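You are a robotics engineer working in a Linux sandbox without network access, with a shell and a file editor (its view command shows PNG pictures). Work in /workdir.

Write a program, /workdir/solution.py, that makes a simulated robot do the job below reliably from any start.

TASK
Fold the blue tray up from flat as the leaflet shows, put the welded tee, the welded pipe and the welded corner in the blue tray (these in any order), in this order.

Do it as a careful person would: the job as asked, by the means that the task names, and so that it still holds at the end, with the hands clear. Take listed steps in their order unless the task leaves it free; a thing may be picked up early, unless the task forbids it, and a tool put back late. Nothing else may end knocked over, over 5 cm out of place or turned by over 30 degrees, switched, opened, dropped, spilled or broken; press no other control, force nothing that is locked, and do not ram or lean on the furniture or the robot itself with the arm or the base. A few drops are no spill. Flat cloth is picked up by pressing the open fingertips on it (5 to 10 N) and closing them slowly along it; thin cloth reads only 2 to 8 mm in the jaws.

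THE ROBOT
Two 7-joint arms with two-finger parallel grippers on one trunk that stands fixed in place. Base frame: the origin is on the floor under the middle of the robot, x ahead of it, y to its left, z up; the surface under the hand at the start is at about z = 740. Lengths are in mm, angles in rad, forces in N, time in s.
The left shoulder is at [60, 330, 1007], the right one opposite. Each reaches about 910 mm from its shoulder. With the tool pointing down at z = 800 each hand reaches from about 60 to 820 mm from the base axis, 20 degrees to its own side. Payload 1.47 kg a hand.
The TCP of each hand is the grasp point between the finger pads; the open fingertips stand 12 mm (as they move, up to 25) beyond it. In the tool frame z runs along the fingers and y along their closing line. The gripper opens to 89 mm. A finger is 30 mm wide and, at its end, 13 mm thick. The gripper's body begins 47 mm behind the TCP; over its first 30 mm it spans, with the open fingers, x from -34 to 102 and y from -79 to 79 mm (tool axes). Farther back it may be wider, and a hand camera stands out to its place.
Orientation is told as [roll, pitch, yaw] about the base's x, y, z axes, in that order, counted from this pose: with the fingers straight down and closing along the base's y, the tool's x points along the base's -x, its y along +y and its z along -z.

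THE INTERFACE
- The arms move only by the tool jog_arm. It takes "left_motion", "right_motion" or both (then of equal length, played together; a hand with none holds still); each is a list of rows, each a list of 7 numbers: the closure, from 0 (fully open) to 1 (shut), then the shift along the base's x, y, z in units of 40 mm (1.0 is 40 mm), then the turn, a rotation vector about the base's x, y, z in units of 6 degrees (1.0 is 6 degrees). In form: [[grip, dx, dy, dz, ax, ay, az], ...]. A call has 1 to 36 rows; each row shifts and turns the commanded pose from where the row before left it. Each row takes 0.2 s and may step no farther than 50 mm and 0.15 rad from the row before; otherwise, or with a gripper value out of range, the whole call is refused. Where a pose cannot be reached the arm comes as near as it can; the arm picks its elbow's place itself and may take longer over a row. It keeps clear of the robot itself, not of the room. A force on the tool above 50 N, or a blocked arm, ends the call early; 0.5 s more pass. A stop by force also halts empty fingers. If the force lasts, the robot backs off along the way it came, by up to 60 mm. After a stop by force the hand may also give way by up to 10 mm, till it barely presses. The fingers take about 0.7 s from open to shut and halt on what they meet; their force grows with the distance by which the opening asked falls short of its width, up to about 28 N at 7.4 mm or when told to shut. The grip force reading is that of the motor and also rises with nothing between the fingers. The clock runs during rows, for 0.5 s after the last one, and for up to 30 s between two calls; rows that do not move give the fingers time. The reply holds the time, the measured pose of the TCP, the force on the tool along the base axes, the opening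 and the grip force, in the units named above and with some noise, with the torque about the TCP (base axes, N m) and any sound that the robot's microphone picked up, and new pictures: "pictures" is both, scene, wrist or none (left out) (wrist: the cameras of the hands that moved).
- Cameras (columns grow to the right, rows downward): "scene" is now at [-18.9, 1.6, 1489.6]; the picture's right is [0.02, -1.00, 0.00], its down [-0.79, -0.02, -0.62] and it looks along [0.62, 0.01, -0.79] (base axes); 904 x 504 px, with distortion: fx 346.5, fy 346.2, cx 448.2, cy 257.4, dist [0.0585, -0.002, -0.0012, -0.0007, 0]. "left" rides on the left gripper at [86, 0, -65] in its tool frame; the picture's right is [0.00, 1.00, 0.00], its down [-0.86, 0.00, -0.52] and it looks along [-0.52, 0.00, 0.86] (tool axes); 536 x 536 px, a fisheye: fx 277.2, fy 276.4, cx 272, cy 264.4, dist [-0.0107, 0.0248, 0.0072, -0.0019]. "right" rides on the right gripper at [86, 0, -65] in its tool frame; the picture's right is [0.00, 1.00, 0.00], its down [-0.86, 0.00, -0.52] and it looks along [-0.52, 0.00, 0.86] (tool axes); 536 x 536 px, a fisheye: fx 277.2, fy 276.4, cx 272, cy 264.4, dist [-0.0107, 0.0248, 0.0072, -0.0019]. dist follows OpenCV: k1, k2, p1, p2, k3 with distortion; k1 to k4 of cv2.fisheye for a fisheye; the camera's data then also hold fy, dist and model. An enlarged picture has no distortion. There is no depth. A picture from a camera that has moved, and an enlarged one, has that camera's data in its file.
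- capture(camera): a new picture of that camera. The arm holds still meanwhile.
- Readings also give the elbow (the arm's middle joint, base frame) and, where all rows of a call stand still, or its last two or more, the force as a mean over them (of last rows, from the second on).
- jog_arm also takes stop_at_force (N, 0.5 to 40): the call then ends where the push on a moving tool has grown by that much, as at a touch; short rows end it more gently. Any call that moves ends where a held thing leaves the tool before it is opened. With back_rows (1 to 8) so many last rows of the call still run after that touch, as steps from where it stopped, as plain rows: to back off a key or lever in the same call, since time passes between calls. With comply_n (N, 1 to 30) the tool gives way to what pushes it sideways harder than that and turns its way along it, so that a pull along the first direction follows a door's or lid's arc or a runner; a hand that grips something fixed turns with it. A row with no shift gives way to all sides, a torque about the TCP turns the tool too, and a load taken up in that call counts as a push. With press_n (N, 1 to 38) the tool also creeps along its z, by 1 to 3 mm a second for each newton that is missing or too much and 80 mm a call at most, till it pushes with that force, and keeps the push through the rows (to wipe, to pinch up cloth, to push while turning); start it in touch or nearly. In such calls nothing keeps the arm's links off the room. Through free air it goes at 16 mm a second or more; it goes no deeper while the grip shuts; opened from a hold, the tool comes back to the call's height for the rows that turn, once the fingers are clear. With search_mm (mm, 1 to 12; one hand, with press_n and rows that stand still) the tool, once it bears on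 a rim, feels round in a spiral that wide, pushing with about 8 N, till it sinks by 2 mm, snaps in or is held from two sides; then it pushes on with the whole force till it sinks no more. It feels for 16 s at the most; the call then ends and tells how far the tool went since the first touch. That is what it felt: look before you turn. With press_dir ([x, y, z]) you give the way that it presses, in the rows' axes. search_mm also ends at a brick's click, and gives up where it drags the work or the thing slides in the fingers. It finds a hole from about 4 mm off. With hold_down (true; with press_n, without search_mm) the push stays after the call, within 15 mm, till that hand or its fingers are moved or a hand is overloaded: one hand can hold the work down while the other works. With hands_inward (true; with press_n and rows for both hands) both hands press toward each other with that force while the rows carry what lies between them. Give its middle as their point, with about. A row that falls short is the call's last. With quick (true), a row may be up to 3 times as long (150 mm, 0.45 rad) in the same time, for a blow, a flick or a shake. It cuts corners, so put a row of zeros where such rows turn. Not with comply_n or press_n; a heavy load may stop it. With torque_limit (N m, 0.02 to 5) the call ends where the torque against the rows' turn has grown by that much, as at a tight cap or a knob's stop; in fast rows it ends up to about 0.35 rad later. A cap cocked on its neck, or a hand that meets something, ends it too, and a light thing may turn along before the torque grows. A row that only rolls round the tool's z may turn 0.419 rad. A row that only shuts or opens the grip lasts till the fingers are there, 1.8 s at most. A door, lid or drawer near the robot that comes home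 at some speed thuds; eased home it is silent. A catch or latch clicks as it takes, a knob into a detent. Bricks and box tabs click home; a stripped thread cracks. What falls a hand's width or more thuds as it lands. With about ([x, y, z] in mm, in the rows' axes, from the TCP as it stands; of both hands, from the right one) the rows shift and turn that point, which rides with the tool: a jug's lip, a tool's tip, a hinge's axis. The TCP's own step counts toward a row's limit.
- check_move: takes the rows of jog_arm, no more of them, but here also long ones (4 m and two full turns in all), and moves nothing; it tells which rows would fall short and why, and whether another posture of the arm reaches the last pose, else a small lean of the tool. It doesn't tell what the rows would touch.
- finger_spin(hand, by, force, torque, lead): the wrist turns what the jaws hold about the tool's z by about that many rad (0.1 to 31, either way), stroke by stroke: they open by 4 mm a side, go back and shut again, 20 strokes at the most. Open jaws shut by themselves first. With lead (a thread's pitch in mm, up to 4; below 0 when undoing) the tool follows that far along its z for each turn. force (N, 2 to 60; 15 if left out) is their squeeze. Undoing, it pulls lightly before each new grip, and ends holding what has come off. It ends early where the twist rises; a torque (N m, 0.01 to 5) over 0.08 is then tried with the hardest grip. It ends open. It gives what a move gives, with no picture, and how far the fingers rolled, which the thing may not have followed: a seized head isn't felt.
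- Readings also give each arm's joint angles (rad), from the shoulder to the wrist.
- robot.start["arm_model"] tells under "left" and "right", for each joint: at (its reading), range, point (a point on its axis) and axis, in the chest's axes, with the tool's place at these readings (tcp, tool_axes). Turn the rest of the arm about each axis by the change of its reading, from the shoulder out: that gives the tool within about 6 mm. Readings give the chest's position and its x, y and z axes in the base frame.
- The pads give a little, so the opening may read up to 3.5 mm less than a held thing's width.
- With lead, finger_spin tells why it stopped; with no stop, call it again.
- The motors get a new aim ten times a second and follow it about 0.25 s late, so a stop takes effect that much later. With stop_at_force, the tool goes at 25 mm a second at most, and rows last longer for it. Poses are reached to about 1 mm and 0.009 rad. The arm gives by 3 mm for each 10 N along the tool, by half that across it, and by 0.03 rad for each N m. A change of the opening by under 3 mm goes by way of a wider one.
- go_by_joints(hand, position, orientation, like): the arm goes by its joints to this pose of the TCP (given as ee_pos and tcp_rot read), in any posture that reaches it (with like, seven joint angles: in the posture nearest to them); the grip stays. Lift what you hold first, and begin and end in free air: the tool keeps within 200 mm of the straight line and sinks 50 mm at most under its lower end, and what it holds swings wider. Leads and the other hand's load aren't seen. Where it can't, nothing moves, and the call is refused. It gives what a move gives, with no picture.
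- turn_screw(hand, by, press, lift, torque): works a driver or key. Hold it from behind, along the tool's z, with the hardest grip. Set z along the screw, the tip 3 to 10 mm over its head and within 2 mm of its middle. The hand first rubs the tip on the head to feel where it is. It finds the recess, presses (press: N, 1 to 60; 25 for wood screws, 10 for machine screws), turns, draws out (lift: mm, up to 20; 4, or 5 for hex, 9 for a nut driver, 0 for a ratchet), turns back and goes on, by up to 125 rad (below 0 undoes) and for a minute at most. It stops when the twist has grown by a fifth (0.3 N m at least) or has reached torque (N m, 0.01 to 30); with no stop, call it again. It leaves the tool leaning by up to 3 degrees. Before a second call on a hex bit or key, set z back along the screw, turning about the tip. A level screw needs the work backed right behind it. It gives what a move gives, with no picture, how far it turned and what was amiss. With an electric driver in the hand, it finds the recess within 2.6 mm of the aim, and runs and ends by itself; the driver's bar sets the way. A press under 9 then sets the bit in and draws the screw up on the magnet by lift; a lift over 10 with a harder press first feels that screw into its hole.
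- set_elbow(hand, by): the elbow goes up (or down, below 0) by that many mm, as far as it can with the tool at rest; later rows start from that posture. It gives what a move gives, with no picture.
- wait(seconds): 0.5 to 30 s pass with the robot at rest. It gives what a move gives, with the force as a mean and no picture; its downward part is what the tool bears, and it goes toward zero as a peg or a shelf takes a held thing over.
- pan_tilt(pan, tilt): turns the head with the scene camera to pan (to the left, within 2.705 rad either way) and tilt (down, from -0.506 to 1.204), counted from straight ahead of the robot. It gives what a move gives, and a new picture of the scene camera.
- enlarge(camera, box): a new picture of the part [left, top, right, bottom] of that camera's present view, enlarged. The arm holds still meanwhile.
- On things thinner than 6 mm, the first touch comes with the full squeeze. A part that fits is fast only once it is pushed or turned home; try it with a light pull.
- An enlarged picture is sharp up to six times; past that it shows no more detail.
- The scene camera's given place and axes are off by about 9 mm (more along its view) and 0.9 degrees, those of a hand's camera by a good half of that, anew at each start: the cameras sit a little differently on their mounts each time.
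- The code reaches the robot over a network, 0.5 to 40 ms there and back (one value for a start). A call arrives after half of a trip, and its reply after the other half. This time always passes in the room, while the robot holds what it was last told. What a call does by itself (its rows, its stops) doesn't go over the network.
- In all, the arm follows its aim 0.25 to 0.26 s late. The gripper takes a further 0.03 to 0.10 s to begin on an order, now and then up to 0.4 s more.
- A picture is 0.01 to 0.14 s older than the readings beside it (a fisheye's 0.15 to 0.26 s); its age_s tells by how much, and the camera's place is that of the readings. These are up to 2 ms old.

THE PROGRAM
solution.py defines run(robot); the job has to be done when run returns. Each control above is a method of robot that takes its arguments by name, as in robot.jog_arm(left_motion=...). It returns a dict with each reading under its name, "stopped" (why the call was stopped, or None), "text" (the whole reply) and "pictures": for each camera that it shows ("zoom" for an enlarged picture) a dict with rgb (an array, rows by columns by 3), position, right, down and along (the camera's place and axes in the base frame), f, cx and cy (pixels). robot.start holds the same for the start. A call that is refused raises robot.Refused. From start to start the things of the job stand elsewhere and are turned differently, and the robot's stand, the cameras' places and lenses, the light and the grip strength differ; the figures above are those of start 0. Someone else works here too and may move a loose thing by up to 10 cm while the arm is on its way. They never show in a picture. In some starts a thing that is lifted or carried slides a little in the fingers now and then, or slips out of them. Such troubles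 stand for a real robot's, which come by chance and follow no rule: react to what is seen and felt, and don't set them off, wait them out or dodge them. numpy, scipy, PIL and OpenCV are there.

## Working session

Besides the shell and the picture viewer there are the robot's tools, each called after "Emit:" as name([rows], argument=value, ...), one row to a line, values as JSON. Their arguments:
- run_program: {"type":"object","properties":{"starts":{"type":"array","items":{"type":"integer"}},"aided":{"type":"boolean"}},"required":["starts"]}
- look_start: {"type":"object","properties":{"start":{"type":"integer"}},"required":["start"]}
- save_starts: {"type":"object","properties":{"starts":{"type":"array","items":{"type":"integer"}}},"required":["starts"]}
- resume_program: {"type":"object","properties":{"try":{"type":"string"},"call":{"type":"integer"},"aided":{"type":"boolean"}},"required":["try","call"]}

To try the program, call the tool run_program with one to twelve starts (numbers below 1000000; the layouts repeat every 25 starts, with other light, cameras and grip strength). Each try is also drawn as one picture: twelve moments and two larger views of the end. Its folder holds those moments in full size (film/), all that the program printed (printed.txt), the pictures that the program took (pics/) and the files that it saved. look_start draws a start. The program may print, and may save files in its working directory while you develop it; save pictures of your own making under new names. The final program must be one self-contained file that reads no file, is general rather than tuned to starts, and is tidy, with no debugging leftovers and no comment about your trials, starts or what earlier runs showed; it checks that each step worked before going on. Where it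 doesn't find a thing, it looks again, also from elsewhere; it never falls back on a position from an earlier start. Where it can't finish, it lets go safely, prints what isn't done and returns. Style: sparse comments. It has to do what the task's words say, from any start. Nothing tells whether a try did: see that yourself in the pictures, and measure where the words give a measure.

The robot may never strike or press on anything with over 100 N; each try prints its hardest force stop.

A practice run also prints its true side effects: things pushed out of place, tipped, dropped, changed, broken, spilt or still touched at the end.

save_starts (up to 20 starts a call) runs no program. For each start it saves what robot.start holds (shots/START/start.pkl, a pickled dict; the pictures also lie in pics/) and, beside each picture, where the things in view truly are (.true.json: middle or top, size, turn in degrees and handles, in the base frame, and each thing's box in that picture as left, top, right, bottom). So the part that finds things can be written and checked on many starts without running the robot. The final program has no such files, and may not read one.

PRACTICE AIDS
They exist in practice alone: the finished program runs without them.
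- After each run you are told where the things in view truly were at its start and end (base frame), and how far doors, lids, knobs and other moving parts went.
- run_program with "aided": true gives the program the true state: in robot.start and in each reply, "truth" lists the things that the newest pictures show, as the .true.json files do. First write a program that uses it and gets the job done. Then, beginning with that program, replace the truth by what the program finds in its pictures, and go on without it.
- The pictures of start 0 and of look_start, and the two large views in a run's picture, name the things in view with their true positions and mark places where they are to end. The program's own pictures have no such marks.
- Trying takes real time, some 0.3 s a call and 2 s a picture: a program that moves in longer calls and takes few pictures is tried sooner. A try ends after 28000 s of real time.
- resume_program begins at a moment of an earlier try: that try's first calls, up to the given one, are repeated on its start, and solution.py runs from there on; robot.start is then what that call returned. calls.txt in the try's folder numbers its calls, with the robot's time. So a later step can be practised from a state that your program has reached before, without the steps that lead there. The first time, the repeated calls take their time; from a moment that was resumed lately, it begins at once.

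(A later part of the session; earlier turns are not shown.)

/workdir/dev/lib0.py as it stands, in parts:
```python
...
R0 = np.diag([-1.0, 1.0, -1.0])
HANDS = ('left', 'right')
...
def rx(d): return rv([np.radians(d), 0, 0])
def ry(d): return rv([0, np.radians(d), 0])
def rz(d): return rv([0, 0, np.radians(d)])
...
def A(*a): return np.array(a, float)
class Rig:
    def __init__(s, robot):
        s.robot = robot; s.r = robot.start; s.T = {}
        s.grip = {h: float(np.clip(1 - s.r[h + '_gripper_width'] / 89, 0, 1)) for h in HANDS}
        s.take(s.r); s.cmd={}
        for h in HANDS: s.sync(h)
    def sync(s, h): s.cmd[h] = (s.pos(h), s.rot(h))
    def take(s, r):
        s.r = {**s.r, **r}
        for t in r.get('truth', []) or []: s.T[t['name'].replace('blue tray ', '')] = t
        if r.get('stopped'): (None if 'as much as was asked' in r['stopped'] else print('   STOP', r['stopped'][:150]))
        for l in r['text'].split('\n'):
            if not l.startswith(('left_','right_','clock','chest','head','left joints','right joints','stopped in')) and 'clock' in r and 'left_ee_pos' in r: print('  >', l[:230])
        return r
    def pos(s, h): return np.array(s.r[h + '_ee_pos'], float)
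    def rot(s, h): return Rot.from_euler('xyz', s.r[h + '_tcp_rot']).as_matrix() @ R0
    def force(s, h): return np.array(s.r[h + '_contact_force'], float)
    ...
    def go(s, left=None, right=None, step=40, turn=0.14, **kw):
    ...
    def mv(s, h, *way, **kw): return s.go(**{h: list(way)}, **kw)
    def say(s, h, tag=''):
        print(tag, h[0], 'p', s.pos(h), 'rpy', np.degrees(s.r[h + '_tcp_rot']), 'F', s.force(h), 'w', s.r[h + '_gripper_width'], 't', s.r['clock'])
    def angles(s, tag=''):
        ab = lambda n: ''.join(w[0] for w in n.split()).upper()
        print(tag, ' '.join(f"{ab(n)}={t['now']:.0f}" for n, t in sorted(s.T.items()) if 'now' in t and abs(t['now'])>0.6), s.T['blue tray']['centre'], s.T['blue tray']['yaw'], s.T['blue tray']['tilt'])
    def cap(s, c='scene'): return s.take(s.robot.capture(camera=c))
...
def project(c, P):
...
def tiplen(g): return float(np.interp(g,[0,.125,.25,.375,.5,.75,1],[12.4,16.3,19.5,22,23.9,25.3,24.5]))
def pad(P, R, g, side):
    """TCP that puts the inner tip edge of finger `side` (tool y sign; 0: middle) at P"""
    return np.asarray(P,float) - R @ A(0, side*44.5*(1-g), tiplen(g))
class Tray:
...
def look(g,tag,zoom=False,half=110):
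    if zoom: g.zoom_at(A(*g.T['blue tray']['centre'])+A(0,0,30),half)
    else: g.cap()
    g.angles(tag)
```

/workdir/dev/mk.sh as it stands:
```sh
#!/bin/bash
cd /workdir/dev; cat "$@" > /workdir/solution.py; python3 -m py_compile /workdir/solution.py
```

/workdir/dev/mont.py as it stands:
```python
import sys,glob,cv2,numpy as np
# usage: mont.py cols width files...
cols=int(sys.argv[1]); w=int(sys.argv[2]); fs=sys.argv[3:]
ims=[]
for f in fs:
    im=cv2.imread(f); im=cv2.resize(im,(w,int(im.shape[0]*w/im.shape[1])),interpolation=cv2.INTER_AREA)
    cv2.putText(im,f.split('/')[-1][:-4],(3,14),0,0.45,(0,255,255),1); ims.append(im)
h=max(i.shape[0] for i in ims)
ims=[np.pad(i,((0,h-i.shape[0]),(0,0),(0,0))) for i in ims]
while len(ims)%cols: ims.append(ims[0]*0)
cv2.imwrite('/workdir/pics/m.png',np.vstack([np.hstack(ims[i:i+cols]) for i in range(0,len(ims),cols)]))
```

Emit:
run_program(starts=[7], aided=true)

```text
start 7: the program ran to its end; ended at 84 s after 49 calls; force stops 0; side effects: tray is still touched; picture: runs/007_start7/film.png
truly, at the start (base frame, mm): blue tray middle [565.0, 71.0, 741.0], turned -92.0 degrees; welded tee middle [566.0, 444.0, 758.0], turned -146.0 degrees; blue tray inside top [569.0, 71.0, 743.0], turned -92.0 degrees; welded pipe middle [515.0, -297.0, 760.0], turned 98.0 degrees; welded corner middle [431.0, -246.0, 758.0], turned -140.0 degrees; blue tray right front ear middle [463.0, -60.0, 741.0], turned to 0.0 degrees (shut 90.0, open 0.0); blue tray right inner wall middle [556.0, -138.0, 741.0], turned to 0.0 degrees (shut 90.0, open 0.0); blue tray right wall top middle [558.0, -103.0, 741.0], turned to 0.0 degrees (shut 90.0, open 0.0); blue tray left front ear middle [474.0, 210.0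, 741.0], turned to 0.0 degrees (shut 90.0, open 0.0); blue tray right outer wall middle [559.0, -69.0, 741.0], turned to 0.0 degrees (shut 90.0, open 0.0); blue tray front wall middle [467.0, 75.0, 741.0], turned to 0.0 degrees (shut 90.0, open 0.0); blue tray left outer wall middle [570.0, 211.0, 741.0], turned to 0.0 degrees (shut 90.0, open 0.0); blue tray left wall top middle [572.0, 246.0, 741.0], turned to 0.0 degrees (shut 90.0, open 0.0); blue tray left inner wall middle [573.0, 280.0, 741.0], turned to 0.0 degrees (shut 90.0, open 0.0); blue tray right back ear middle [656.0, -67.0, 741.0], turned to 0.0 degrees (shut 90.0, open 0.0); blue tray left back ear middle [667.0, 202.0, 741.0], turned to 0.0 degrees (shut 90.0, open 0.0)
truly, at the end (base frame, mm): blue tray middle [567.0, 71.0, 741.0], turned -93.0 degrees; welded tee middle [566.0, 444.0, 758.0], turned -146.0 degrees; blue tray inside top [571.0, 71.0, 743.0], turned -93.0 degrees; welded pipe middle [515.0, -297.0, 760.0], turned 98.0 degrees; welded corner middle [431.0, -246.0, 758.0], turned -140.0 degrees; blue tray left outer wall middle [573.0, 211.0, 742.0], turned to 0.0 degrees (shut 90.0, open 0.0); blue tray left wall top middle [575.0, 246.0, 742.0], turned to -0.0 degrees (shut 90.0, open 0.0); blue tray right front ear middle [464.0, -59.0, 742.0], turned to 0.1 degrees (shut 90.0, open 0.0); blue tray left back ear middle [669.0, 201.0, 742.0], turned to 0.0 degrees (shut 90.0, open 0.0); blue tray right outer wall middle [560.0, -69.0, 741.0], turned to 0.0 degrees (shut 90.0, open 0.0); blue tray front wall middle [469.0, 75.0, 741.0], turned to -0.0 degrees (shut 90.0, open 0.0); blue tray left inner wall middle [576.0, 280.0, 742.0], turned to -0.0 degrees (shut 90.0, open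 0.0); blue tray right wall top middle [559.0, -104.0, 742.0], turned to -0.0 degrees (shut 90.0, open 0.0); blue tray left front ear middle [476.0, 210.0, 742.0], turned to 0.0 degrees (shut 90.0, open 0.0); blue tray back wall middle [665.0, 66.0, 742.0], turned to 0.0 degrees (shut 90.0, open 0.0); blue tray right inner wall middle [557.0, -138.0, 741.0], turned to 0.0 degrees (shut 90.0, open 0.0)
truly, parts that move: blue tray right front ear turns from 90 (shut) to 0 (open) degrees: 0 at the start, 0 to 0.1 on the way, 0.1 at the end; blue tray right inner wall turns from 90 (shut) to 0 (open) degrees: 0 at the start, 0 to 0 on the way, 0 at the end; blue tray right wall top turns from 90 (shut) to 0 (open) degrees: 0 at the start, 0 to 0 on the way, -0 at the end; blue tray left front ear turns from 90 (shut) to 0 (open) degrees: 0 at the start, 0 to 0 on the way, 0 at the end; blue tray right outer wall turns from 90 (shut) to 0 (open) degrees: 0 at the start, 0 to 0 on the way, 0 at the end; blue tray front wall turns from 90 (shut) to 0 (open) degrees: 0 at the start, -0.1 to 0 on the way, -0 at the end; blue tray left outer wall turns from 90 (shut) to 0 (open) degrees: 0 at the start, 0 to 0 on the way, 0 at the end; blue tray left wall top turns from 90 (shut) to 0 (open) degrees: 0 at the start, 0 to 0 on the way, -0 at the end
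 l p [593.4 173.4 766.7] rpy [-35.1  -0.1  -2.2] F [-5.3  0.9 14.3] w 0.1 t 7.4
z0 0.827472954881614
edge -126.72624307625715
0[-2.7 -1.   6.5]  [566.0, 71.0, 742.0] -92.0 0
5[-0.4  0.5  0.8]  [566.0, 71.0, 742.0] -92.0 0
10[0.2 0.5 0.2]  [566.0, 71.0, 742.0] -92.0 0
20[ 0.3 -0.1  0.1]  [566.0, 71.0, 742.0] -92.0 0
30[-0.2  0.1  0.3]  [566.0, 71.0, 742.0] -92.0 0
40[ 0.2 -0.4  0.5]  [566.0, 71.0, 742.0] -92.0 0
-100[ 1.1 -0.5 -0.2]  [566.0, 71.0, 742.0] -92.0 0
-85[-0.2  0.   0.2]  [566.0, 71.0, 742.0] -92.0 0
-68[0.2 0.2 0.6]  [566.0, 71.0, 742.0] -92.0 0
back  [566.0, 71.0, 742.0] -92.0 0
-55[-0.2 -0.1 -0.1]  [566.0, 71.0, 742.0] -93.0 0
back  [566.0, 71.0, 742.0] -93.0 0
-40[0.2 0.4 0.6]  [566.0, 71.0, 742.0] -93.0 0
back  [566.0, 71.0, 742.0] -93.0 0
-25[-0.1  0.3  0.2]  [567.0, 71.0, 741.0] -93.0 0
back  [567.0, 71.0, 741.0] -93.0 0
10s  [567.0, 71.0, 741.0] -93.0 0
40s  [567.0, 71.0, 741.0] -93.0 0
```

```bash
cd /workdir/dev && cat > e4.py <<'E'
def run(robot):
    g = Rig(robot); g.cap('left'); t=Tray(g)
    RL=t.R@rx(-35)@R0
    Y=-85
    g.go(left=[(pad(t(0,90,40),RL,1,0),RL,1)])
    g.mv('left',(pad(t(0,90,12),RL,1,0),))
    g.mv('left',(pad(t(0,90,-3),RL,1,0),),step=3,stop_at_force=3)
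    g.mv('left',(g.cmd['left'][0]-A(0,0,12),),(None,),(None,)); g.say('left')
    g.cap(); t=Tray(g)
    for tilt in (-3,-8,-14,-20):
        RR=t.R@ry(tilt)@rz(-90)@R0
        side=-np.sign((RR[:,1]@t.R[:,0]))
        g.go(right=[(pad(t(-135,Y,40),RR,0,side),RR,0),(pad(t(-135,Y,8),RR,0,side),)])
        g.mv('right',(pad(t(-135,Y,-3),RR,0,side),),step=2,stop_at_force=3)
        z0=(g.pos('right')-pad(t(-135,Y,0),RR,0,side))[2]; print('tilt',tilt,'z0',z0)
        P=lambda x,z: pad(t(x,Y,z+z0),RR,0,side)
        for x in (-132,-130,-129,-128,-127,-126,-125,-124):
            g.mv('right',(P(x,0),),(None,),(None,),(None,),(None,),step=2)
            print('  ',x,(t.R.T@(g.pos('right')-P(0,0)))[::2],g.force('right')[::2], g.r['right_gripper_width'])
        g.mv('right',(P(-124,8),),(None,),(None,),(None,),step=2); look(g,str(g.force('right')))
        g.mv('right',(P(-135,8),))
E
./mk.sh lib0.py e4.py
```

```text
(no output)
```

Emit:
run_program(starts=[7], aided=true)

```text
start 7: the program ran to its end; ended at 81 s after 58 calls; force stops 0; side effects: tray is still touched; picture: runs/008_start7/film.png
truly, at the start (base frame, mm): blue tray middle [565.0, 71.0, 741.0], turned -92.0 degrees; welded tee middle [566.0, 444.0, 758.0], turned -146.0 degrees; blue tray inside top [569.0, 71.0, 743.0], turned -92.0 degrees; welded pipe middle [515.0, -297.0, 760.0], turned 98.0 degrees; welded corner middle [431.0, -246.0, 758.0], turned -140.0 degrees; blue tray right front ear middle [463.0, -60.0, 741.0], turned to 0.0 degrees (shut 90.0, open 0.0); blue tray right inner wall middle [556.0, -138.0, 741.0], turned to 0.0 degrees (shut 90.0, open 0.0); blue tray right wall top middle [558.0, -103.0, 741.0], turned to 0.0 degrees (shut 90.0,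 open 0.0); blue tray left front ear middle [474.0, 210.0, 741.0], turned to 0.0 degrees (shut 90.0, open 0.0); blue tray right outer wall middle [559.0, -69.0, 741.0], turned to 0.0 degrees (shut 90.0, open 0.0); blue tray front wall middle [467.0, 75.0, 741.0], turned to 0.0 degrees (shut 90.0, open 0.0); blue tray left outer wall middle [570.0, 211.0, 741.0], turned to 0.0 degrees (shut 90.0, open 0.0); blue tray left wall top middle [572.0, 246.0, 741.0], turned to 0.0 degrees (shut 90.0, open 0.0); blue tray left inner wall middle [573.0, 280.0, 741.0], turned to 0.0 degrees (shut 90.0, open 0.0); blue tray right back ear middle [656.0, -67.0, 741.0], turned to 0.0 degrees (shut 90.0, open 0.0); blue tray left back ear middle [667.0, 202.0, 741.0], turned to 0.0 degrees (shut 90.0, open 0.0)
truly, at the end (base frame, mm): blue tray middle [571.0, 70.0, 741.0], turned -91.0 degrees; welded tee middle [566.0, 444.0, 758.0], turned -146.0 degrees; blue tray inside top [575.0, 70.0, 743.0], turned -91.0 degrees; welded pipe middle [515.0, -297.0, 760.0], turned 98.0 degrees; welded corner middle [431.0, -246.0, 758.0], turned -140.0 degrees; blue tray left outer wall middle [572.0, 210.0, 742.0], turned to 0.0 degrees (shut 90.0, open 0.0); blue tray right front ear middle [472.0, -64.0, 742.0], turned to 0.0 degrees (shut 90.0, open 0.0); blue tray left wall top middle [573.0, 245.0, 742.0], turned to -0.0 degrees (shut 90.0, open 0.0); blue tray front wall middle [473.0, 71.0, 742.0], turned to 0.0 degrees (shut 90.0, open 0.0); blue tray left front ear middle [476.0, 206.0, 742.0], turned to 0.0 degrees (shut 90.0, open 0.0); blue tray left back ear middle [669.0, 204.0, 742.0], turned to 0.0 degrees (shut 90.0, open 0.0); blue tray left inner wall middle [573.0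, 279.0, 742.0], turned to -0.0 degrees (shut 90.0, open 0.0); blue tray right outer wall middle [569.0, -70.0, 742.0], turned to 0.0 degrees (shut 90.0, open 0.0); blue tray right wall top middle [569.0, -105.0, 742.0], turned to -0.0 degrees (shut 90.0, open 0.0); blue tray back wall middle [669.0, 69.0, 741.0], turned to -0.0 degrees (shut 90.0, open 0.0); blue tray right inner wall middle [568.0, -139.0, 742.0], turned to -0.0 degrees (shut 90.0, open 0.0)
truly, parts that move: blue tray right front ear turns from 90 (shut) to 0 (open) degrees: 0 at the start, 0 to 0 on the way, 0 at the end; blue tray right inner wall turns from 90 (shut) to 0 (open) degrees: 0 at the start, 0 to 0 on the way, -0 at the end; blue tray right wall top turns from 90 (shut) to 0 (open) degrees: 0 at the start, 0 to 0 on the way, -0 at the end; blue tray left front ear turns from 90 (shut) to 0 (open) degrees: 0 at the start, 0 to 0 on the way, 0 at the end; blue tray right outer wall turns from 90 (shut) to 0 (open) degrees: 0 at the start, 0 to 0 on the way, 0 at the end; blue tray front wall turns from 90 (shut) to 0 (open) degrees: 0 at the start, 0 to 0.1 on the way, 0 at the end; blue tray left outer wall turns from 90 (shut) to 0 (open) degrees: 0 at the start, 0 to 0 on the way, 0 at the end; blue tray left wall top turns from 90 (shut) to 0 (open) degrees: 0 at the start, 0 to 0 on the way, -0 at the end
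 l p [568.5 174.1 766.2] rpy [-35.3   0.   -2.2] F [-6.2  3.4 19.7] w 0.1 t 8.1
tilt -3 z0 0.0880437162322778
   -132 [-131.5    0.3] [0.2 1. ] 88.8
   -130 [-130.     0.2] [-1.  -0.4] 88.8
   -129 [-129.     0.5] [-0.3  0.4] 88.8
   -128 [-128.1    0.1] [-2.1  2.2] 88.8
   -127 [-127.2    0.1] [0.  0.6] 88.8
   -126 [-125.8    0.3] [-0.4 -1. ] 88.8
   -125 [-125.2    0.1] [-0.7 -0.2] 88.8
   -124 [-124.3    0.3] [-1.1 -0.3] 88.8
[-0.7 -0.6  0. ]  [570.0, 71.0, 741.0] -91.0 0
tilt -8 z0 0.7274729548817049
   -132 [-131.8    0.1] [-0.1  0.7] 88.8
   -130 [-129.5    0.2] [1.3 0.5] 88.8
   -129 [-129.5    0.2] [ 0.8 -0.1] 88.8
   -128 [-128.7   -0.1] [0.7 0.4] 88.8
   -127 [-127.4    0. ] [ 0.  -0.6] 88.8
   -126 [-126.6    0.2] [-0.5 -0.3] 88.8
   -125 [-125.8    0.2] [ 0.1 -1. ] 88.8
   -124 [-124.7    0.1] [-0.3 -0.1] 88.8
[-0.2 -0.4 -0.9]  [570.0, 70.0, 741.0] -91.0 0
tilt -14 z0 2.002808639992395
   -132 [-131.7   -0.2] [-0.3  1. ] 88.8
   -130 [-130.5    0. ] [-0.4  0.5] 88.8
   -129 [-129.    0.] [-0.3  0.7] 88.8
   -128 [-127.8    0.1] [-1.2 -0.2] 88.8
   -127 [-127.8    0.1] [ 0.1 -0.1] 88.8
   -126 [-126.9    0. ] [0.1 0.6] 88.8
   -125 [-125.4    0. ] [0.4 0.4] 88.8
   -124 [-124.3    0.2] [0.3 0. ] 88.8
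[ 0.5 -0.7 -0.2]  [570.0, 70.0, 741.0] -91.0 0
tilt -20 z0 2.727915124262495
   -132 [-133.4    0.3] [0.4 0. ] 88.8
   -130 [-131.     0.2] [-0.3 -0.5] 88.8
   -129 [-129.4    0.3] [-0.1  0.3] 88.8
   -128 [-128.6    0.4] [-1.1 -0.1] 88.8
   -127 [-127.4    0.5] [0.6 1.1] 88.8
   -126 [-126.5    0.4] [-0.4  0.2] 88.8
   -125 [-125.5    0.2] [-0.2 -0.1] 88.8
   -124 [-125.4    0.2] [0.3 0.2] 88.8
[0.1 0.2 0.3]  [571.0, 70.0, 741.0] -91.0 0
```

```bash
cd /workdir/dev && cat > e5.py <<'E'
def run(robot):
    g = Rig(robot); g.cap('left'); t=Tray(g)
    g.go(left=[(A(420,350,1000),)])
    h='right'; Y=0
    def pose(phi,w,xa,z):
        R=t.R@ry(phi)@rz(-90)@R0; side=np.sign(R[:,1]@t.R[:,0]); c=1-w/89
        return (pad(t(xa,Y,z),R,c,side),R,c)
    xa=-44
    g.mv(h,pose(-2,89,xa,40),pose(-2,89,xa,8))
    print('ry sign', pad(t(0,0,0),pose(-2,89,0,0)[1],0,1)[2],pad(t(0,0,0),pose(-2,89,0,0)[1],0,-1)[2])
    g.mv(h,pose(-2,89,xa,-2),step=2,stop_at_force=3); z0=3+(g.pos(h)-pose(-2,89,xa,3)[0])[2]; print('z0',z0)
    def step(phi,w,x,dz,zoom=0):
        g.mv(h,pose(phi,w,x,z0-dz),(None,),(None,),(None,),step=2,turn=0.04)
        look(g,f"{phi} {w} {g.force(h)} {g.r[h+'_torque']} w {g.r[h+'_gripper_width']} {g.r[h+'_grasp_force']}",zoom,70)
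    step(-2,89,xa,4)
    step(-2,84,xa-2,4)
    step(-2,80,xa-4,4,1)
    step(4,80,xa-4,4)
    step(10,76,xa-5,4,1)
    step(18,72,xa-5,4)
    step(25,66,xa-5,4,1)
    step(25,50,xa-5,4)
    step(25,35,xa-5,4,1)
    step(25,80,xa-5,4)
    step(25,20,xa-5,4)
    step(25,80,xa-5,4)
    step(35,12,xa-5,4,1)
    step(25,80,xa-5,4)
    g.take(robot.wait(seconds=10)); look(g,'10s')
    g.take(robot.wait(seconds=30)); look(g,'40s',1)
E
./mk.sh lib0.py e5.py
```

```text
(no output)
```

Emit:
run_program(starts=[7], aided=true)

```text
start 7: the program ran to its end; ended at 86 s after 42 calls; force stops 0; side effects: tray is still touched; picture: runs/009_start7/film.png
truly, at the start (base frame, mm): blue tray middle [565.0, 71.0, 741.0], turned -92.0 degrees; welded tee middle [566.0, 444.0, 758.0], turned -146.0 degrees; blue tray inside top [569.0, 71.0, 743.0], turned -92.0 degrees; welded pipe middle [515.0, -297.0, 760.0], turned 98.0 degrees; welded corner middle [431.0, -246.0, 758.0], turned -140.0 degrees; blue tray right front ear middle [463.0, -60.0, 741.0], turned to 0.0 degrees (shut 90.0, open 0.0); blue tray right inner wall middle [556.0, -138.0, 741.0], turned to 0.0 degrees (shut 90.0, open 0.0); blue tray right wall top middle [558.0, -103.0, 741.0], turned to 0.0 degrees (shut 90.0, open 0.0); blue tray left front ear middle [474.0, 210.0, 741.0], turned to 0.0 degrees (shut 90.0, open 0.0); blue tray right outer wall middle [559.0, -69.0, 741.0], turned to 0.0 degrees (shut 90.0, open 0.0); blue tray front wall middle [467.0, 75.0, 741.0], turned to 0.0 degrees (shut 90.0, open 0.0); blue tray left outer wall middle [570.0, 211.0, 741.0], turned to 0.0 degrees (shut 90.0, open 0.0); blue tray left wall top middle [572.0, 246.0, 741.0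], turned to 0.0 degrees (shut 90.0, open 0.0); blue tray left inner wall middle [573.0, 280.0, 741.0], turned to 0.0 degrees (shut 90.0, open 0.0); blue tray right back ear middle [656.0, -67.0, 741.0], turned to 0.0 degrees (shut 90.0, open 0.0); blue tray left back ear middle [667.0, 202.0, 741.0], turned to 0.0 degrees (shut 90.0, open 0.0)
truly, at the end (base frame, mm): blue tray middle [564.0, 72.0, 741.0], turned -92.0 degrees; welded tee middle [566.0, 444.0, 758.0], turned -146.0 degrees; blue tray inside top [568.0, 72.0, 743.0], turned -92.0 degrees; welded pipe middle [515.0, -297.0, 760.0], turned 98.0 degrees; welded corner middle [431.0, -246.0, 758.0], turned -140.0 degrees; blue tray front wall middle [465.0, 75.0, 742.0], turned to 0.5 degrees (shut 90.0, open 0.0); blue tray right front ear middle [463.0, -60.0, 742.0], turned to 0.0 degrees (shut 90.0, open 0.0); blue tray left front ear middle [471.0, 209.0, 742.0], turned to -0.0 degrees (shut 90.0, open 0.0); blue tray right outer wall middle [559.0, -68.0, 741.0], turned to 0.0 degrees (shut 90.0, open 0.0); blue tray left outer wall middle [568.0, 212.0, 741.0], turned to 0.0 degrees (shut 90.0, open 0.0); blue tray back wall middle [662.0, 69.0, 742.0], turned to 0.0 degrees (shut 90.0, open 0.0); blue tray right wall top middle [558.0, -103.0, 742.0], turned to -0.0 degrees (shut 90.0, open 0.0); blue tray left wall top middle [569.0, 247.0, 742.0], turned to 0.0 degrees (shut 90.0, open 0.0); blue tray right inner wall middle [557.0, -137.0, 742.0], turned to -0.0 degrees (shut 90.0, open 0.0); blue tray right back ear middle [656.0, -66.0, 742.0], turned to 0.0 degrees (shut 90.0, open 0.0); blue tray left back ear middle [664.0, 204.0, 742.0], turned to 0.2 degrees (shut 90.0, open 0.0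)
truly, parts that move: blue tray right front ear turns from 90 (shut) to 0 (open) degrees: 0 at the start, 0 to 0 on the way, 0 at the end; blue tray right inner wall turns from 90 (shut) to 0 (open) degrees: 0 at the start, 0 to 0 on the way, -0 at the end; blue tray right wall top turns from 90 (shut) to 0 (open) degrees: 0 at the start, 0 to 0 on the way, -0 at the end; blue tray left front ear turns from 90 (shut) to 0 (open) degrees: 0 at the start, 0 to 0 on the way, -0 at the end; blue tray right outer wall turns from 90 (shut) to 0 (open) degrees: 0 at the start, 0 to 0.1 on the way, 0 at the end; blue tray front wall turns from 90 (shut) to 0 (open) degrees: 0 at the start, 0 to 0.6 on the way, 0.5 at the end; blue tray left outer wall turns from 90 (shut) to 0 (open) degrees: 0 at the start, 0 to 0.1 on the way, 0 at the end; blue tray left wall top turns from 90 (shut) to 0 (open) degrees: 0 at the start, 0 to 0 on the way, 0 at the end
ry sign 750.8394186517755 753.9454738582981
z0 3.360581348224514
-2 89 [-3.  -1.4  7.4] [-0.04, 0.23, 0.03] w 89.2 0.3  [565.0, 71.0, 741.0] -92.0 0
-2 84 [-3.5 -0.7  8.6] [-0.09, 0.25, 0.0] w 85.9 4.3  [564.0, 71.0, 741.0] -92.0 0
-2 80 [-2.9 -1.9  7. ] [-0.08, 0.13, -0.02] w 81.6 5.1  [566.0, 71.0, 741.0] -93.0 0
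   STOP stopped in row 5 (right hand): the held thing left the tool; the commanded pose is now the measured one
4 80 [-0.5  0.2  1.6] [-0.03, -0.02, -0.01] w 79.5 0.3  [567.0, 71.0, 741.0] -93.0 0
10 76 [ 1.1 -0.2  6.7] [-0.03, -0.34, 0.0] w 76.5 2.6  [567.0, 71.0, 741.0] -92.0 0
18 72 [2.6 0.3 6. ] [0.01, -0.3, 0.05] w 73.1 2.2  [566.0, 71.0, 741.0] -92.0 0
25 66 [2.4 0.7 4.5] [0.02, -0.19, 0.01] w 66.5 1.2  [563.0, 71.0, 741.0] -92.0 0
25 50 [ 0.  -0.5  1.6] [-0.04, 0.01, -0.01] w 50.0 0.1  [560.0, 71.0, 741.0] -93.0 0
25 35 [-0.3  1.5  2.8] [0.0, 0.0, 0.01] w 36.2 0.1  [561.0, 71.0, 741.0] -93.0 0
25 80 [0.6 0.4 4.3] [0.0, -0.18, 0.01] w 80.8 1.5  [562.0, 72.0, 741.0] -93.0 0
25 20 [-1.6  0.7  2.1] [-0.01, 0.0, -0.03] w 20.5 0.0  [563.0, 72.0, 741.0] -93.0 0
25 80 [ 1.8 -0.1  2.6] [-0.01, -0.1, -0.02] w 81.3 0.3  [562.0, 74.0, 741.0] -92.0 0
35 12 [1.4 1.3 3.3] [0.02, 0.03, -0.02] w 12.9 0.1  [562.0, 72.0, 741.0] -92.0 0
25 80 [ 0.5 -1.2  3.2] [-0.01, -0.14, -0.05] w 81.3 0.8  [564.0, 72.0, 741.0] -92.0 0
10s  [564.0, 72.0, 741.0] -92.0 0
40s  [564.0, 72.0, 741.0] -92.0 0
```

```bash
cd /workdir/dev && cat >> lib0.py <<'E'
def tipzoom(g,h,side,half=45):
    p=g.pos(h)+g.rot(h)@A(0,side*g.r[h+'_gripper_width']/2,tiplen(1-g.r[h+'_gripper_width']/89))
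    c=dict(g.camtool[h]); R=g.rot(h)
    c.update(position=g.pos(h)+R@c['position'],right=R@c['right'],down=R@c['down'],along=R@c['along'])
    u,v=project(c,p[None])[0]; u=np.clip(u,half,536-half); v=np.clip(v,half,536-half)
    return g.take(g.robot.enlarge(camera=h,box=[int(u-half),int(v-half),int(u+half),int(v+half)]))
E
python3 - <<'E'
s=open('/workdir/dev/lib0.py').read()
s=s.replace("        for h in HANDS: s.sync(h)\n    def sync","""        for h in HANDS: s.sync(h)
        s.camtool={}
        for h in HANDS:
            c=s.r.get('pictures',{}).get(h)
            if c is None: c=s.cap(h)['pictures'][h]
            R=s.rot(h); c={k:v for k,v in c.items() if k!='rgb'}
            c.update(position=R.T@(c['position']-s.pos(h)),right=R.T@c['right'],down=R.T@c['down'],along=R.T@c['along']); s.camtool[h]=c
    def sync""")
open('/workdir/dev/lib0.py','w').write(s)
E
cat > e5.py <<'E'
def run(robot):
    g = Rig(robot); g.cap('left'); t=Tray(g)
    g.go(left=[(A(420,350,1000),)])
    h='right'; Y=0
    def pose(phi,w,xa,z):
        R=t.R@ry(phi)@rz(-90)@R0; side=np.sign(R[:,1]@t.R[:,0]); c=1-w/89
        return (pad(t(xa,Y,z),R,c,side),R,c)
    xa=-44
    sideB=-np.sign(pose(0,89,0,0)[1][:,1]@t.R[:,0])
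    g.mv(h,pose(-2,89,xa,40),pose(-2,89,xa,8))
    g.mv(h,pose(-2,89,xa,-2),step=2,stop_at_force=3); z0=3+(g.pos(h)-pose(-2,89,xa,3)[0])[2]; print('z0',z0)
    def step(phi,w,x,dz,zoom=0):
        g.mv(h,pose(phi,w,x,z0-dz),(None,),(None,),(None,),step=2,turn=0.04)
        tipzoom(g,h,sideB)
        g.angles(f"{phi} {w} {g.force(h)} {g.r[h+'_torque']} w {g.r[h+'_gripper_width']} {g.r[h+'_grasp_force']} {np.degrees(g.r[h+'_tcp_rot'])}")
    step(-2,89,xa,8)
    step(-1,89,xa,8)
    step(-1,83,xa-3,8)
    step(-1,78,xa-5,8)
    step(0,78,xa-5,8)
    step(1,78,xa-5,8)
    step(2,78,xa-5,8)
    step(3,78,xa-5,8)
    step(5,78,xa-5,8)
E
./mk.sh lib0.py e5.py
```

```text
(no output)
```

Emit:
run_program(starts=[7], aided=true)

```text
start 7: the program ran to its end; ended at 21 s after 22 calls; force stops 0; side effects: tray is still touched; picture: runs/010_start7/film.png
truly, at the start (base frame, mm): blue tray middle [565.0, 71.0, 741.0], turned -92.0 degrees; welded tee middle [566.0, 444.0, 758.0], turned -146.0 degrees; blue tray inside top [569.0, 71.0, 743.0], turned -92.0 degrees; welded pipe middle [515.0, -297.0, 760.0], turned 98.0 degrees; welded corner middle [431.0, -246.0, 758.0], turned -140.0 degrees; blue tray right front ear middle [463.0, -60.0, 741.0], turned to 0.0 degrees (shut 90.0, open 0.0); blue tray right inner wall middle [556.0, -138.0, 741.0], turned to 0.0 degrees (shut 90.0, open 0.0); blue tray right wall top middle [558.0, -103.0, 741.0], turned to 0.0 degrees (shut 90.0, open 0.0); blue tray left front ear middle [474.0, 210.0, 741.0], turned to 0.0 degrees (shut 90.0, open 0.0); blue tray right outer wall middle [559.0, -69.0, 741.0], turned to 0.0 degrees (shut 90.0, open 0.0); blue tray front wall middle [467.0, 75.0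, 741.0], turned to 0.0 degrees (shut 90.0, open 0.0); blue tray left outer wall middle [570.0, 211.0, 741.0], turned to 0.0 degrees (shut 90.0, open 0.0); blue tray left wall top middle [572.0, 246.0, 741.0], turned to 0.0 degrees (shut 90.0, open 0.0); blue tray left inner wall middle [573.0, 280.0, 741.0], turned to 0.0 degrees (shut 90.0, open 0.0); blue tray right back ear middle [656.0, -67.0, 741.0], turned to 0.0 degrees (shut 90.0, open 0.0); blue tray left back ear middle [667.0, 202.0, 741.0], turned to 0.0 degrees (shut 90.0, open 0.0)
truly, at the end (base frame, mm): blue tray middle [571.0, 72.0, 741.0], turned -93.0 degrees; welded tee middle [566.0, 444.0, 758.0], turned -146.0 degrees; blue tray inside top [575.0, 72.0, 743.0], turned -93.0 degrees; welded pipe middle [515.0, -297.0, 760.0], turned 98.0 degrees; welded corner middle [431.0, -246.0, 758.0], turned -140.0 degrees; blue tray front wall middle [472.0, 76.0, 742.0], turned to 0.2 degrees (shut 90.0, open 0.0); blue tray right front ear middle [468.0, -58.0, 742.0], turned to 0.1 degrees (shut 90.0, open 0.0); blue tray left front ear middle [480.0, 211.0, 742.0], turned to 0.3 degrees (shut 90.0, open 0.0); blue tray right outer wall middle [564.0, -68.0, 742.0], turned to 0.1 degrees (shut 90.0, open 0.0); blue tray left outer wall middle [577.0, 212.0, 742.0], turned to 0.1 degrees (shut 90.0, open 0.0); blue tray back wall middle [669.0, 67.0, 742.0], turned to 0.0 degrees (shut 90.0, open 0.0); blue tray right wall top middle [563.0, -103.0, 742.0], turned to 0.0 degrees (shut 90.0, open 0.0); blue tray left wall top middle [579.0, 247.0, 742.0], turned to -0.0 degrees (shut 90.0, open 0.0); blue tray right inner wall middle [561.0, -137.0, 742.0], turned to -0.0 degrees (shut 90.0, open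 0.0); blue tray left inner wall middle [580.0, 281.0, 742.0], turned to -0.0 degrees (shut 90.0, open 0.0); blue tray right back ear middle [661.0, -67.0, 742.0], turned to -0.0 degrees (shut 90.0, open 0.0)
truly, parts that move: blue tray right front ear turns from 90 (shut) to 0 (open) degrees: 0 at the start, 0 to 0.1 on the way, 0.1 at the end; blue tray right inner wall turns from 90 (shut) to 0 (open) degrees: 0 at the start, 0 to 0 on the way, -0 at the end; blue tray right wall top turns from 90 (shut) to 0 (open) degrees: 0 at the start, 0 to 0 on the way, 0 at the end; blue tray left front ear turns from 90 (shut) to 0 (open) degrees: 0 at the start, 0 to 0.3 on the way, 0.3 at the end; blue tray right outer wall turns from 90 (shut) to 0 (open) degrees: 0 at the start, 0 to 0.1 on the way, 0.1 at the end; blue tray front wall turns from 90 (shut) to 0 (open) degrees: 0 at the start, 0 to 0.5 on the way, 0.2 at the end; blue tray left outer wall turns from 90 (shut) to 0 (open) degrees: 0 at the start, 0 to 0.2 on the way, 0.1 at the end; blue tray left wall top turns from 90 (shut) to 0 (open) degrees: 0 at the start, 0 to 0 on the way, -0 at the end
z0 3.1605813482244685
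-2 89 [-5.1 -4.  15. ] [-0.02, 0.48, 0.08] w 89.2 0.3 [  1.7   0.  -92.1]  [565.0, 71.0, 741.0] -92.0 0
-1 89 [-1.3 -3.4 12.5] [-0.07, 0.18, 0.0] w 89.5 0.9 [  1.1   0.1 -92.2]  [565.0, 71.0, 741.0] -92.0 0
-1 83 [-1.2 -1.6 12.3] [0.0, -0.08, 0.03] w 84.8 7.0 [  1.4   0.  -92.3]  [566.0, 72.0, 741.0] -92.0 0
   STOP stopped in row 4 (right hand): the held thing left the tool; the commanded pose is now the measured one
-1 78 [-1.1 -0.4  1.6] [0.01, -0.08, -0.01] w 77.3 0.6 [  1.6   0.2 -92.3]  [570.0, 72.0, 741.0] -93.0 0
0 78 [ 0.7 -0.4 10.7] [-0.08, -0.31, 0.02] w 79.3 5.8 [  1.    0.3 -92.1]  [571.0, 72.0, 741.0] -93.0 0
1 78 [2.4 0.  9.6] [-0.06, -0.43, 0.03] w 78.9 4.5 [  0.1   0.5 -92.1]  [571.0, 72.0, 741.0] -93.0 0
   STOP stopped in row 3 (right hand): the held thing left the tool; the commanded pose is now the measured one
2 78 [-1.9  0.1  2. ] [-0.02, -0.13, -0.03] w 77.4 0.3 [ -0.2   0.1 -92.1]  [571.0, 72.0, 741.0] -93.0 0
3 78 [1.9 1.6 7.9] [-0.04, -0.35, 0.1] w 78.2 2.9 [ -2.1   0.5 -92.1]  [571.0, 72.0, 741.0] -93.0 0
5 78 [2.3 1.6 7.4] [-0.03, -0.4, 0.07] w 78.2 2.9 [ -4.3   0.5 -92. ]  [571.0, 72.0, 741.0] -93.0 0
```

```bash
cd /workdir; python3 dev/mont.py 3 420 $(ls -d runs/* | tail -1)/pics/*zoom.png
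```

```text
(no output)
```

View /workdir/pics/m.png

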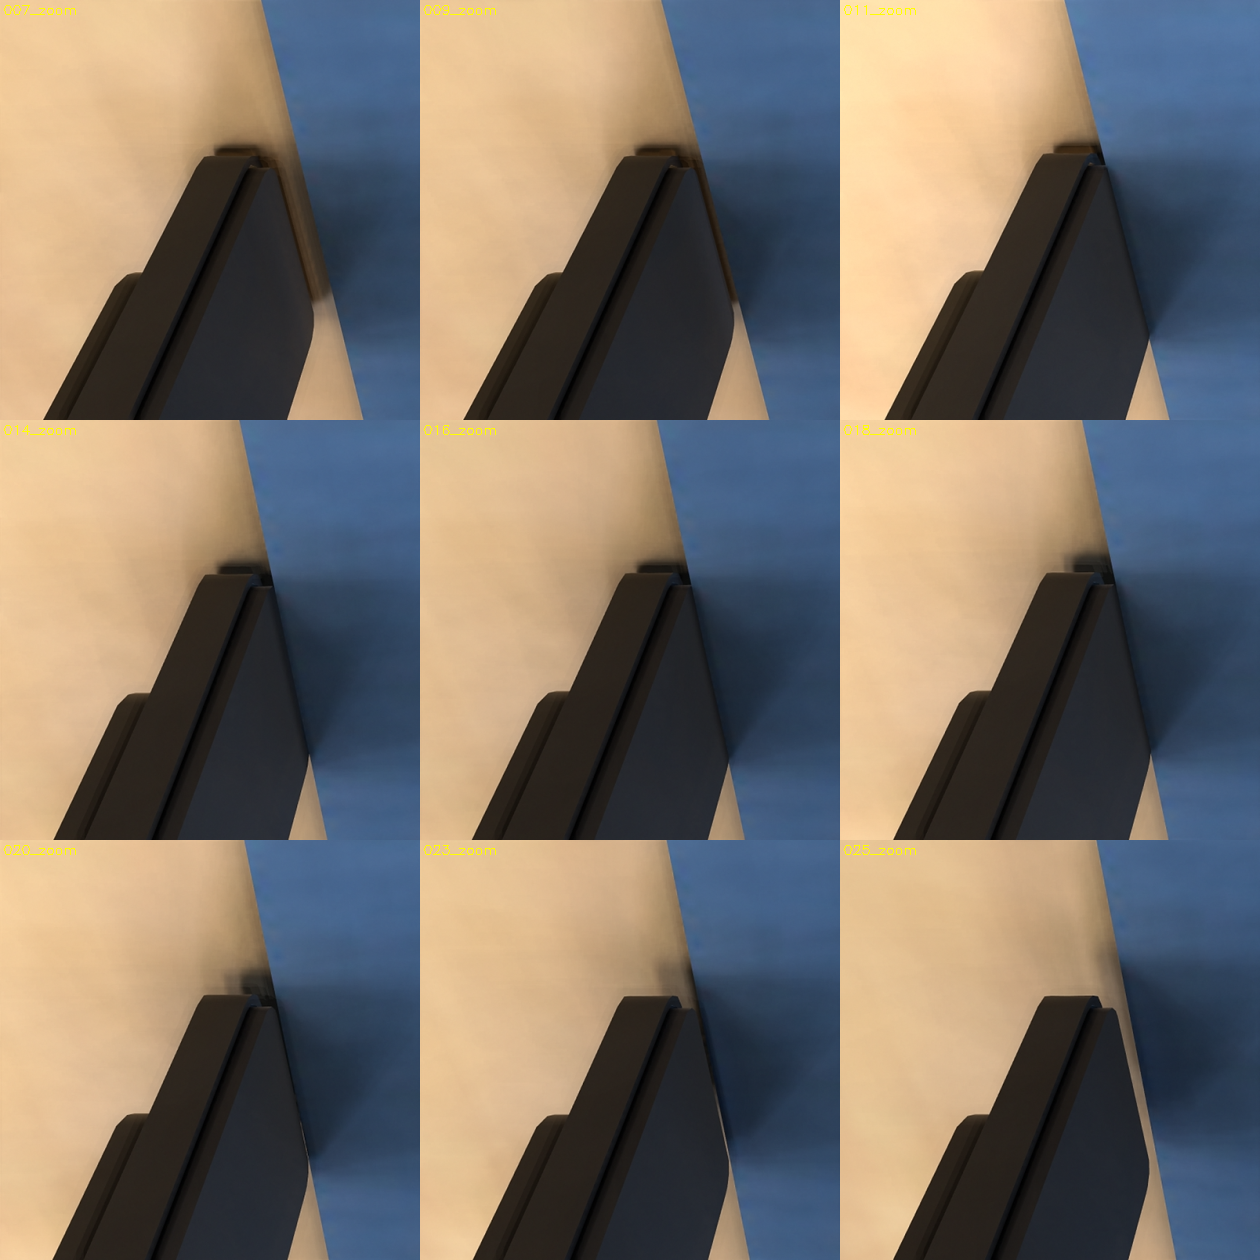

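```bash
cd /workdir/dev && cat > e4.py <<'E'
def run(robot):
    g = Rig(robot); g.cap('left'); t=Tray(g)
    RL=t.R@ry(25)@rx(-35)@R0
    Y=-20
    RR=t.R@ry(-2.5)@rz(-90)@R0
    side=-np.sign((RR[:,1]@t.R[:,0]))
    g.go(left=[(pad(t(58,Y+5,40),RL,1,0),RL,1)],right=[(pad(t(-140,Y,40),RR,0,side),RR,0)])
    g.mv('left',(pad(t(58,Y+5,18),RL,1,0),))
    g.mv('left',(pad(t(58,Y+5,-3),RL,1,0),),step=3,stop_at_force=3)
    g.mv('left',(g.cmd['left'][0]-A(0,0,12),),(None,),(None,)); g.say('left')
    g.cap(); t=Tray(g)
    g.go(right=[(pad(t(-135,Y,8),RR,0,side),)])
    g.mv('right',(pad(t(-135,Y,-3),RR,0,side),),step=2,stop_at_force=3)
    z0=(g.pos('right')-pad(t(-135,Y,0),RR,0,side))[2]; print('z0',z0)
    P=lambda x,z: pad(t(x,Y,z+z0),RR,0,side)
    def step(x,z,zoom=0):
        g.mv('right',(P(x,z),),(None,),(None,),(None,),step=3)
        if zoom: tipzoom(g,'right',side)
        g.angles(f"{x} {z} {(t.R.T@(g.pos('right')-P(0,0)))[::2]} {g.force('right')[::2]} {g.force('left')[::2]} {g.r['right_gripper_width']}")
    for x in (-131,-129,-128,-127,-126,-125): step(x,0,x in(-129,-125))
    step(-125,2,1); step(-125,4,1); step(-124.5,8,1); step(-123,15,1); step(-119,26,1); step(-110,38,1)
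    for x in (-100,-85,-68): step(x,38,1)
    step(-115,38,1)
    for x in (-55,-40,-25):
        step(x,38,1); step(-105,38,1)
    g.take(robot.wait(seconds=10)); look(g,'10s')
    g.take(robot.wait(seconds=30)); look(g,'40s',1)
E
./mk.sh lib0.py e4.py
```

```text
(no output)
```

Emit:
run_program(starts=[7], aided=true)

```text
start 7: the program ran to its end; ended at 112 s after 53 calls; force stops 0; side effects: tray is still touched; tray back is still touched; picture: runs/011_start7/film.png
truly, at the start (base frame, mm): blue tray middle [565.0, 71.0, 741.0], turned -92.0 degrees; welded tee middle [566.0, 444.0, 758.0], turned -146.0 degrees; blue tray inside top [569.0, 71.0, 743.0], turned -92.0 degrees; welded pipe middle [515.0, -297.0, 760.0], turned 98.0 degrees; welded corner middle [431.0, -246.0, 758.0], turned -140.0 degrees; blue tray right front ear middle [463.0, -60.0, 741.0], turned to 0.0 degrees (shut 90.0, open 0.0); blue tray right inner wall middle [556.0, -138.0, 741.0], turned to 0.0 degrees (shut 90.0, open 0.0); blue tray right wall top middle [558.0, -103.0, 741.0], turned to 0.0 degrees (shut 90.0, open 0.0); blue tray left front ear middle [474.0, 210.0, 741.0], turned to 0.0 degrees (shut 90.0, open 0.0); blue tray right outer wall middle [559.0, -69.0, 741.0], turned to 0.0 degrees (shut 90.0, open 0.0); blue tray front wall middle [467.0, 75.0, 741.0], turned to 0.0 degrees (shut 90.0, open 0.0); blue tray left outer wall middle [570.0, 211.0, 741.0], turned to 0.0 degrees (shut 90.0, open 0.0); blue tray left wall top middle [572.0, 246.0, 741.0], turned to 0.0 degrees (shut 90.0, open 0.0); blue tray left inner wall middle [573.0, 280.0, 741.0], turned to 0.0 degrees (shut 90.0, open 0.0); blue tray right back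 ear middle [656.0, -67.0, 741.0], turned to 0.0 degrees (shut 90.0, open 0.0); blue tray left back ear middle [667.0, 202.0, 741.0], turned to 0.0 degrees (shut 90.0, open 0.0)
truly, at the end (base frame, mm): blue tray middle [571.0, 71.0, 741.0], turned -92.0 degrees; welded tee middle [566.0, 444.0, 758.0], turned -146.0 degrees; blue tray inside top [575.0, 70.0, 743.0], turned -92.0 degrees; welded pipe middle [515.0, -297.0, 760.0], turned 98.0 degrees; welded corner middle [431.0, -246.0, 758.0], turned -140.0 degrees; blue tray back wall middle [669.0, 67.0, 742.0], turned to 0.6 degrees (shut 90.0, open 0.0); blue tray front wall middle [472.0, 74.0, 742.0], turned to 0.6 degrees (shut 90.0, open 0.0); blue tray right front ear middle [469.0, -60.0, 742.0], turned to -0.0 degrees (shut 90.0, open 0.0); blue tray right back ear middle [662.0, -68.0, 742.0], turned to 0.0 degrees (shut 90.0, open 0.0); blue tray left back ear middle [672.0, 202.0, 742.0], turned to 0.0 degrees (shut 90.0, open 0.0); blue tray right outer wall middle [565.0, -69.0, 742.0], turned to 0.0 degrees (shut 90.0, open 0.0); blue tray left outer wall middle [576.0, 211.0, 742.0], turned to 0.0 degrees (shut 90.0, open 0.0); blue tray left front ear middle [479.0, 209.0, 742.0], turned to -0.0 degrees (shut 90.0, open 0.0); blue tray right wall top middle [564.0, -104.0, 742.0], turned to -0.0 degrees (shut 90.0, open 0.0); blue tray left wall top middle [577.0, 245.0, 742.0], turned to -0.0 degrees (shut 90.0, open 0.0); blue tray right inner wall middle [562.0, -138.0, 742.0], turned to -0.0 degrees (shut 90.0, open 0.0)
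truly, parts that move: blue tray right front ear turns from 90 (shut) to 0 (open) degrees: 0 at the start, -0.1 to 0 on the way, -0 at the end; blue tray right inner wall turns from 90 (shut) to 0 (open) degrees: 0 at the start, 0 to 0 on the way, -0 at the end; blue tray right wall top turns from 90 (shut) to 0 (open) degrees: 0 at the start, 0 to 0 on the way, -0 at the end; blue tray left front ear turns from 90 (shut) to 0 (open) degrees: 0 at the start, -0.1 to 0 on the way, -0 at the end; blue tray right outer wall turns from 90 (shut) to 0 (open) degrees: 0 at the start, 0 to 0 on the way, 0 at the end; blue tray front wall turns from 90 (shut) to 0 (open) degrees: 0 at the start, 0 to 1 on the way, 0.6 at the end; blue tray left outer wall turns from 90 (shut) to 0 (open) degrees: 0 at the start, 0 to 0 on the way, 0 at the end; blue tray left wall top turns from 90 (shut) to 0 (open) degrees: 0 at the start, 0 to 0 on the way, -0 at the end
 l p [632.5  67.3 769.2] rpy [-35.3  24.6  -2.1] F [-6.3  2.6 18.6] w 0.1 t 6.2
z0 0.0707393146275308
-131 0 [-131.4   -0.1] [0.1 0.3] [-1.8  2.5] 88.8  [566.0, 71.0, 742.0] -92.0 0
-129 0 [-129.5   -0.1] [0.7 0. ] [-1.5  4.5] 88.8  [566.0, 71.0, 742.0] -92.0 0
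-128 0 [-129.5    0. ] [0.  0.2] [-1.5  4.2] 88.8  [566.0, 71.0, 742.0] -92.0 0
-127 0 [-128.2    0. ] [-1.7 -0.4] [-0.8  4. ] 88.8  [567.0, 71.0, 742.0] -93.0 0
-126 0 [-127.3   -0.2] [-2.6  0.3] [0.8 2.5] 88.8  [568.0, 71.0, 742.0] -92.0 0
-125 0 [-127.    -0.2] [-2.8  1. ] [1.4 3.4] 88.8  [568.0, 71.0, 742.0] -92.0 0
-125 2 [-126.6    1.6] [-2.9 -0.8] [1.2 2.7] 88.8  [569.0, 71.0, 742.0] -92.0 0
-125 4 [-126.3    3.4] [-3.1 -0.1] [1.3 4.3] 88.8 BW=1 [569.0, 71.0, 743.0] -92.0 1
-124.5 8 [-125.2    7.9] [-2.8  0.6] [2.  4.2] 88.8 BW=2 [570.0, 71.0, 744.0] -92.0 2
-123 15 [-123.9   15. ] [-1.6 -1.2] [1.4 3.1] 88.8 BW=4 FW=1 [571.0, 71.0, 746.0] -92.0 4
-119 26 [-118.7   26. ] [1.3 0.5] [0.7 3.6] 88.8 BW=1 FW=1 [570.0, 71.0, 742.0] -92.0 0
-110 38 [-110.    37.7] [-0.4  0.1] [0.7 3.9] 88.8 BW=1 FW=1 [570.0, 71.0, 742.0] -92.0 0
-100 38 [-100.1   37.8] [-0.2  0.3] [0.7 3.6] 88.8 BW=1 FW=1 [570.0, 71.0, 742.0] -92.0 0
-85 38 [-84.9  38.7] [ 0.1 -0.5] [0.  2.3] 88.8 BW=1 FW=1 [570.0, 71.0, 742.0] -92.0 0
-68 38 [-69.   38.3] [0.4 0.1] [0.  2.9] 88.8 BW=1 FW=1 [570.0, 71.0, 741.0] -92.0 0
-115 38 [-114.3   38.1] [ 0.5 -0.2] [0.6 3.9] 88.8 BW=1 FW=1 [570.0, 71.0, 741.0] -92.0 0
-55 38 [-55.8  39.1] [-2.2  1.2] [3.  2.8] 88.8 BW=1 FW=1 [570.0, 71.0, 741.0] -92.0 0
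-105 38 [-104.    37.7] [0.4 0.3] [0.3 3.6] 88.8 BW=1 FW=1 [570.0, 71.0, 741.0] -92.0 0
-40 38 [-44.9  38. ] [-14.9   3.7] [14.6  0.3] 88.8 BW=1 FW=1 [571.0, 72.0, 741.0] -92.0 0
-105 38 [-103.3   37.4] [-0.3  0.7] [0.1 4.7] 88.8 BW=1 FW=1 [571.0, 71.0, 741.0] -92.0 0
-25 38 [-37.4  38.7] [-29.8   6.6] [32.7  4.4] 88.8 BW=1 FW=1 [570.0, 74.0, 742.0] -92.0 0
-105 38 [-103.6   37.8] [-0.5  0. ] [-0.1  4.8] 88.8 BW=1 FW=1 [571.0, 71.0, 741.0] -92.0 0
10s BW=1 [571.0, 71.0, 741.0] -92.0 0
40s  [571.0, 71.0, 741.0] -92.0 0
```

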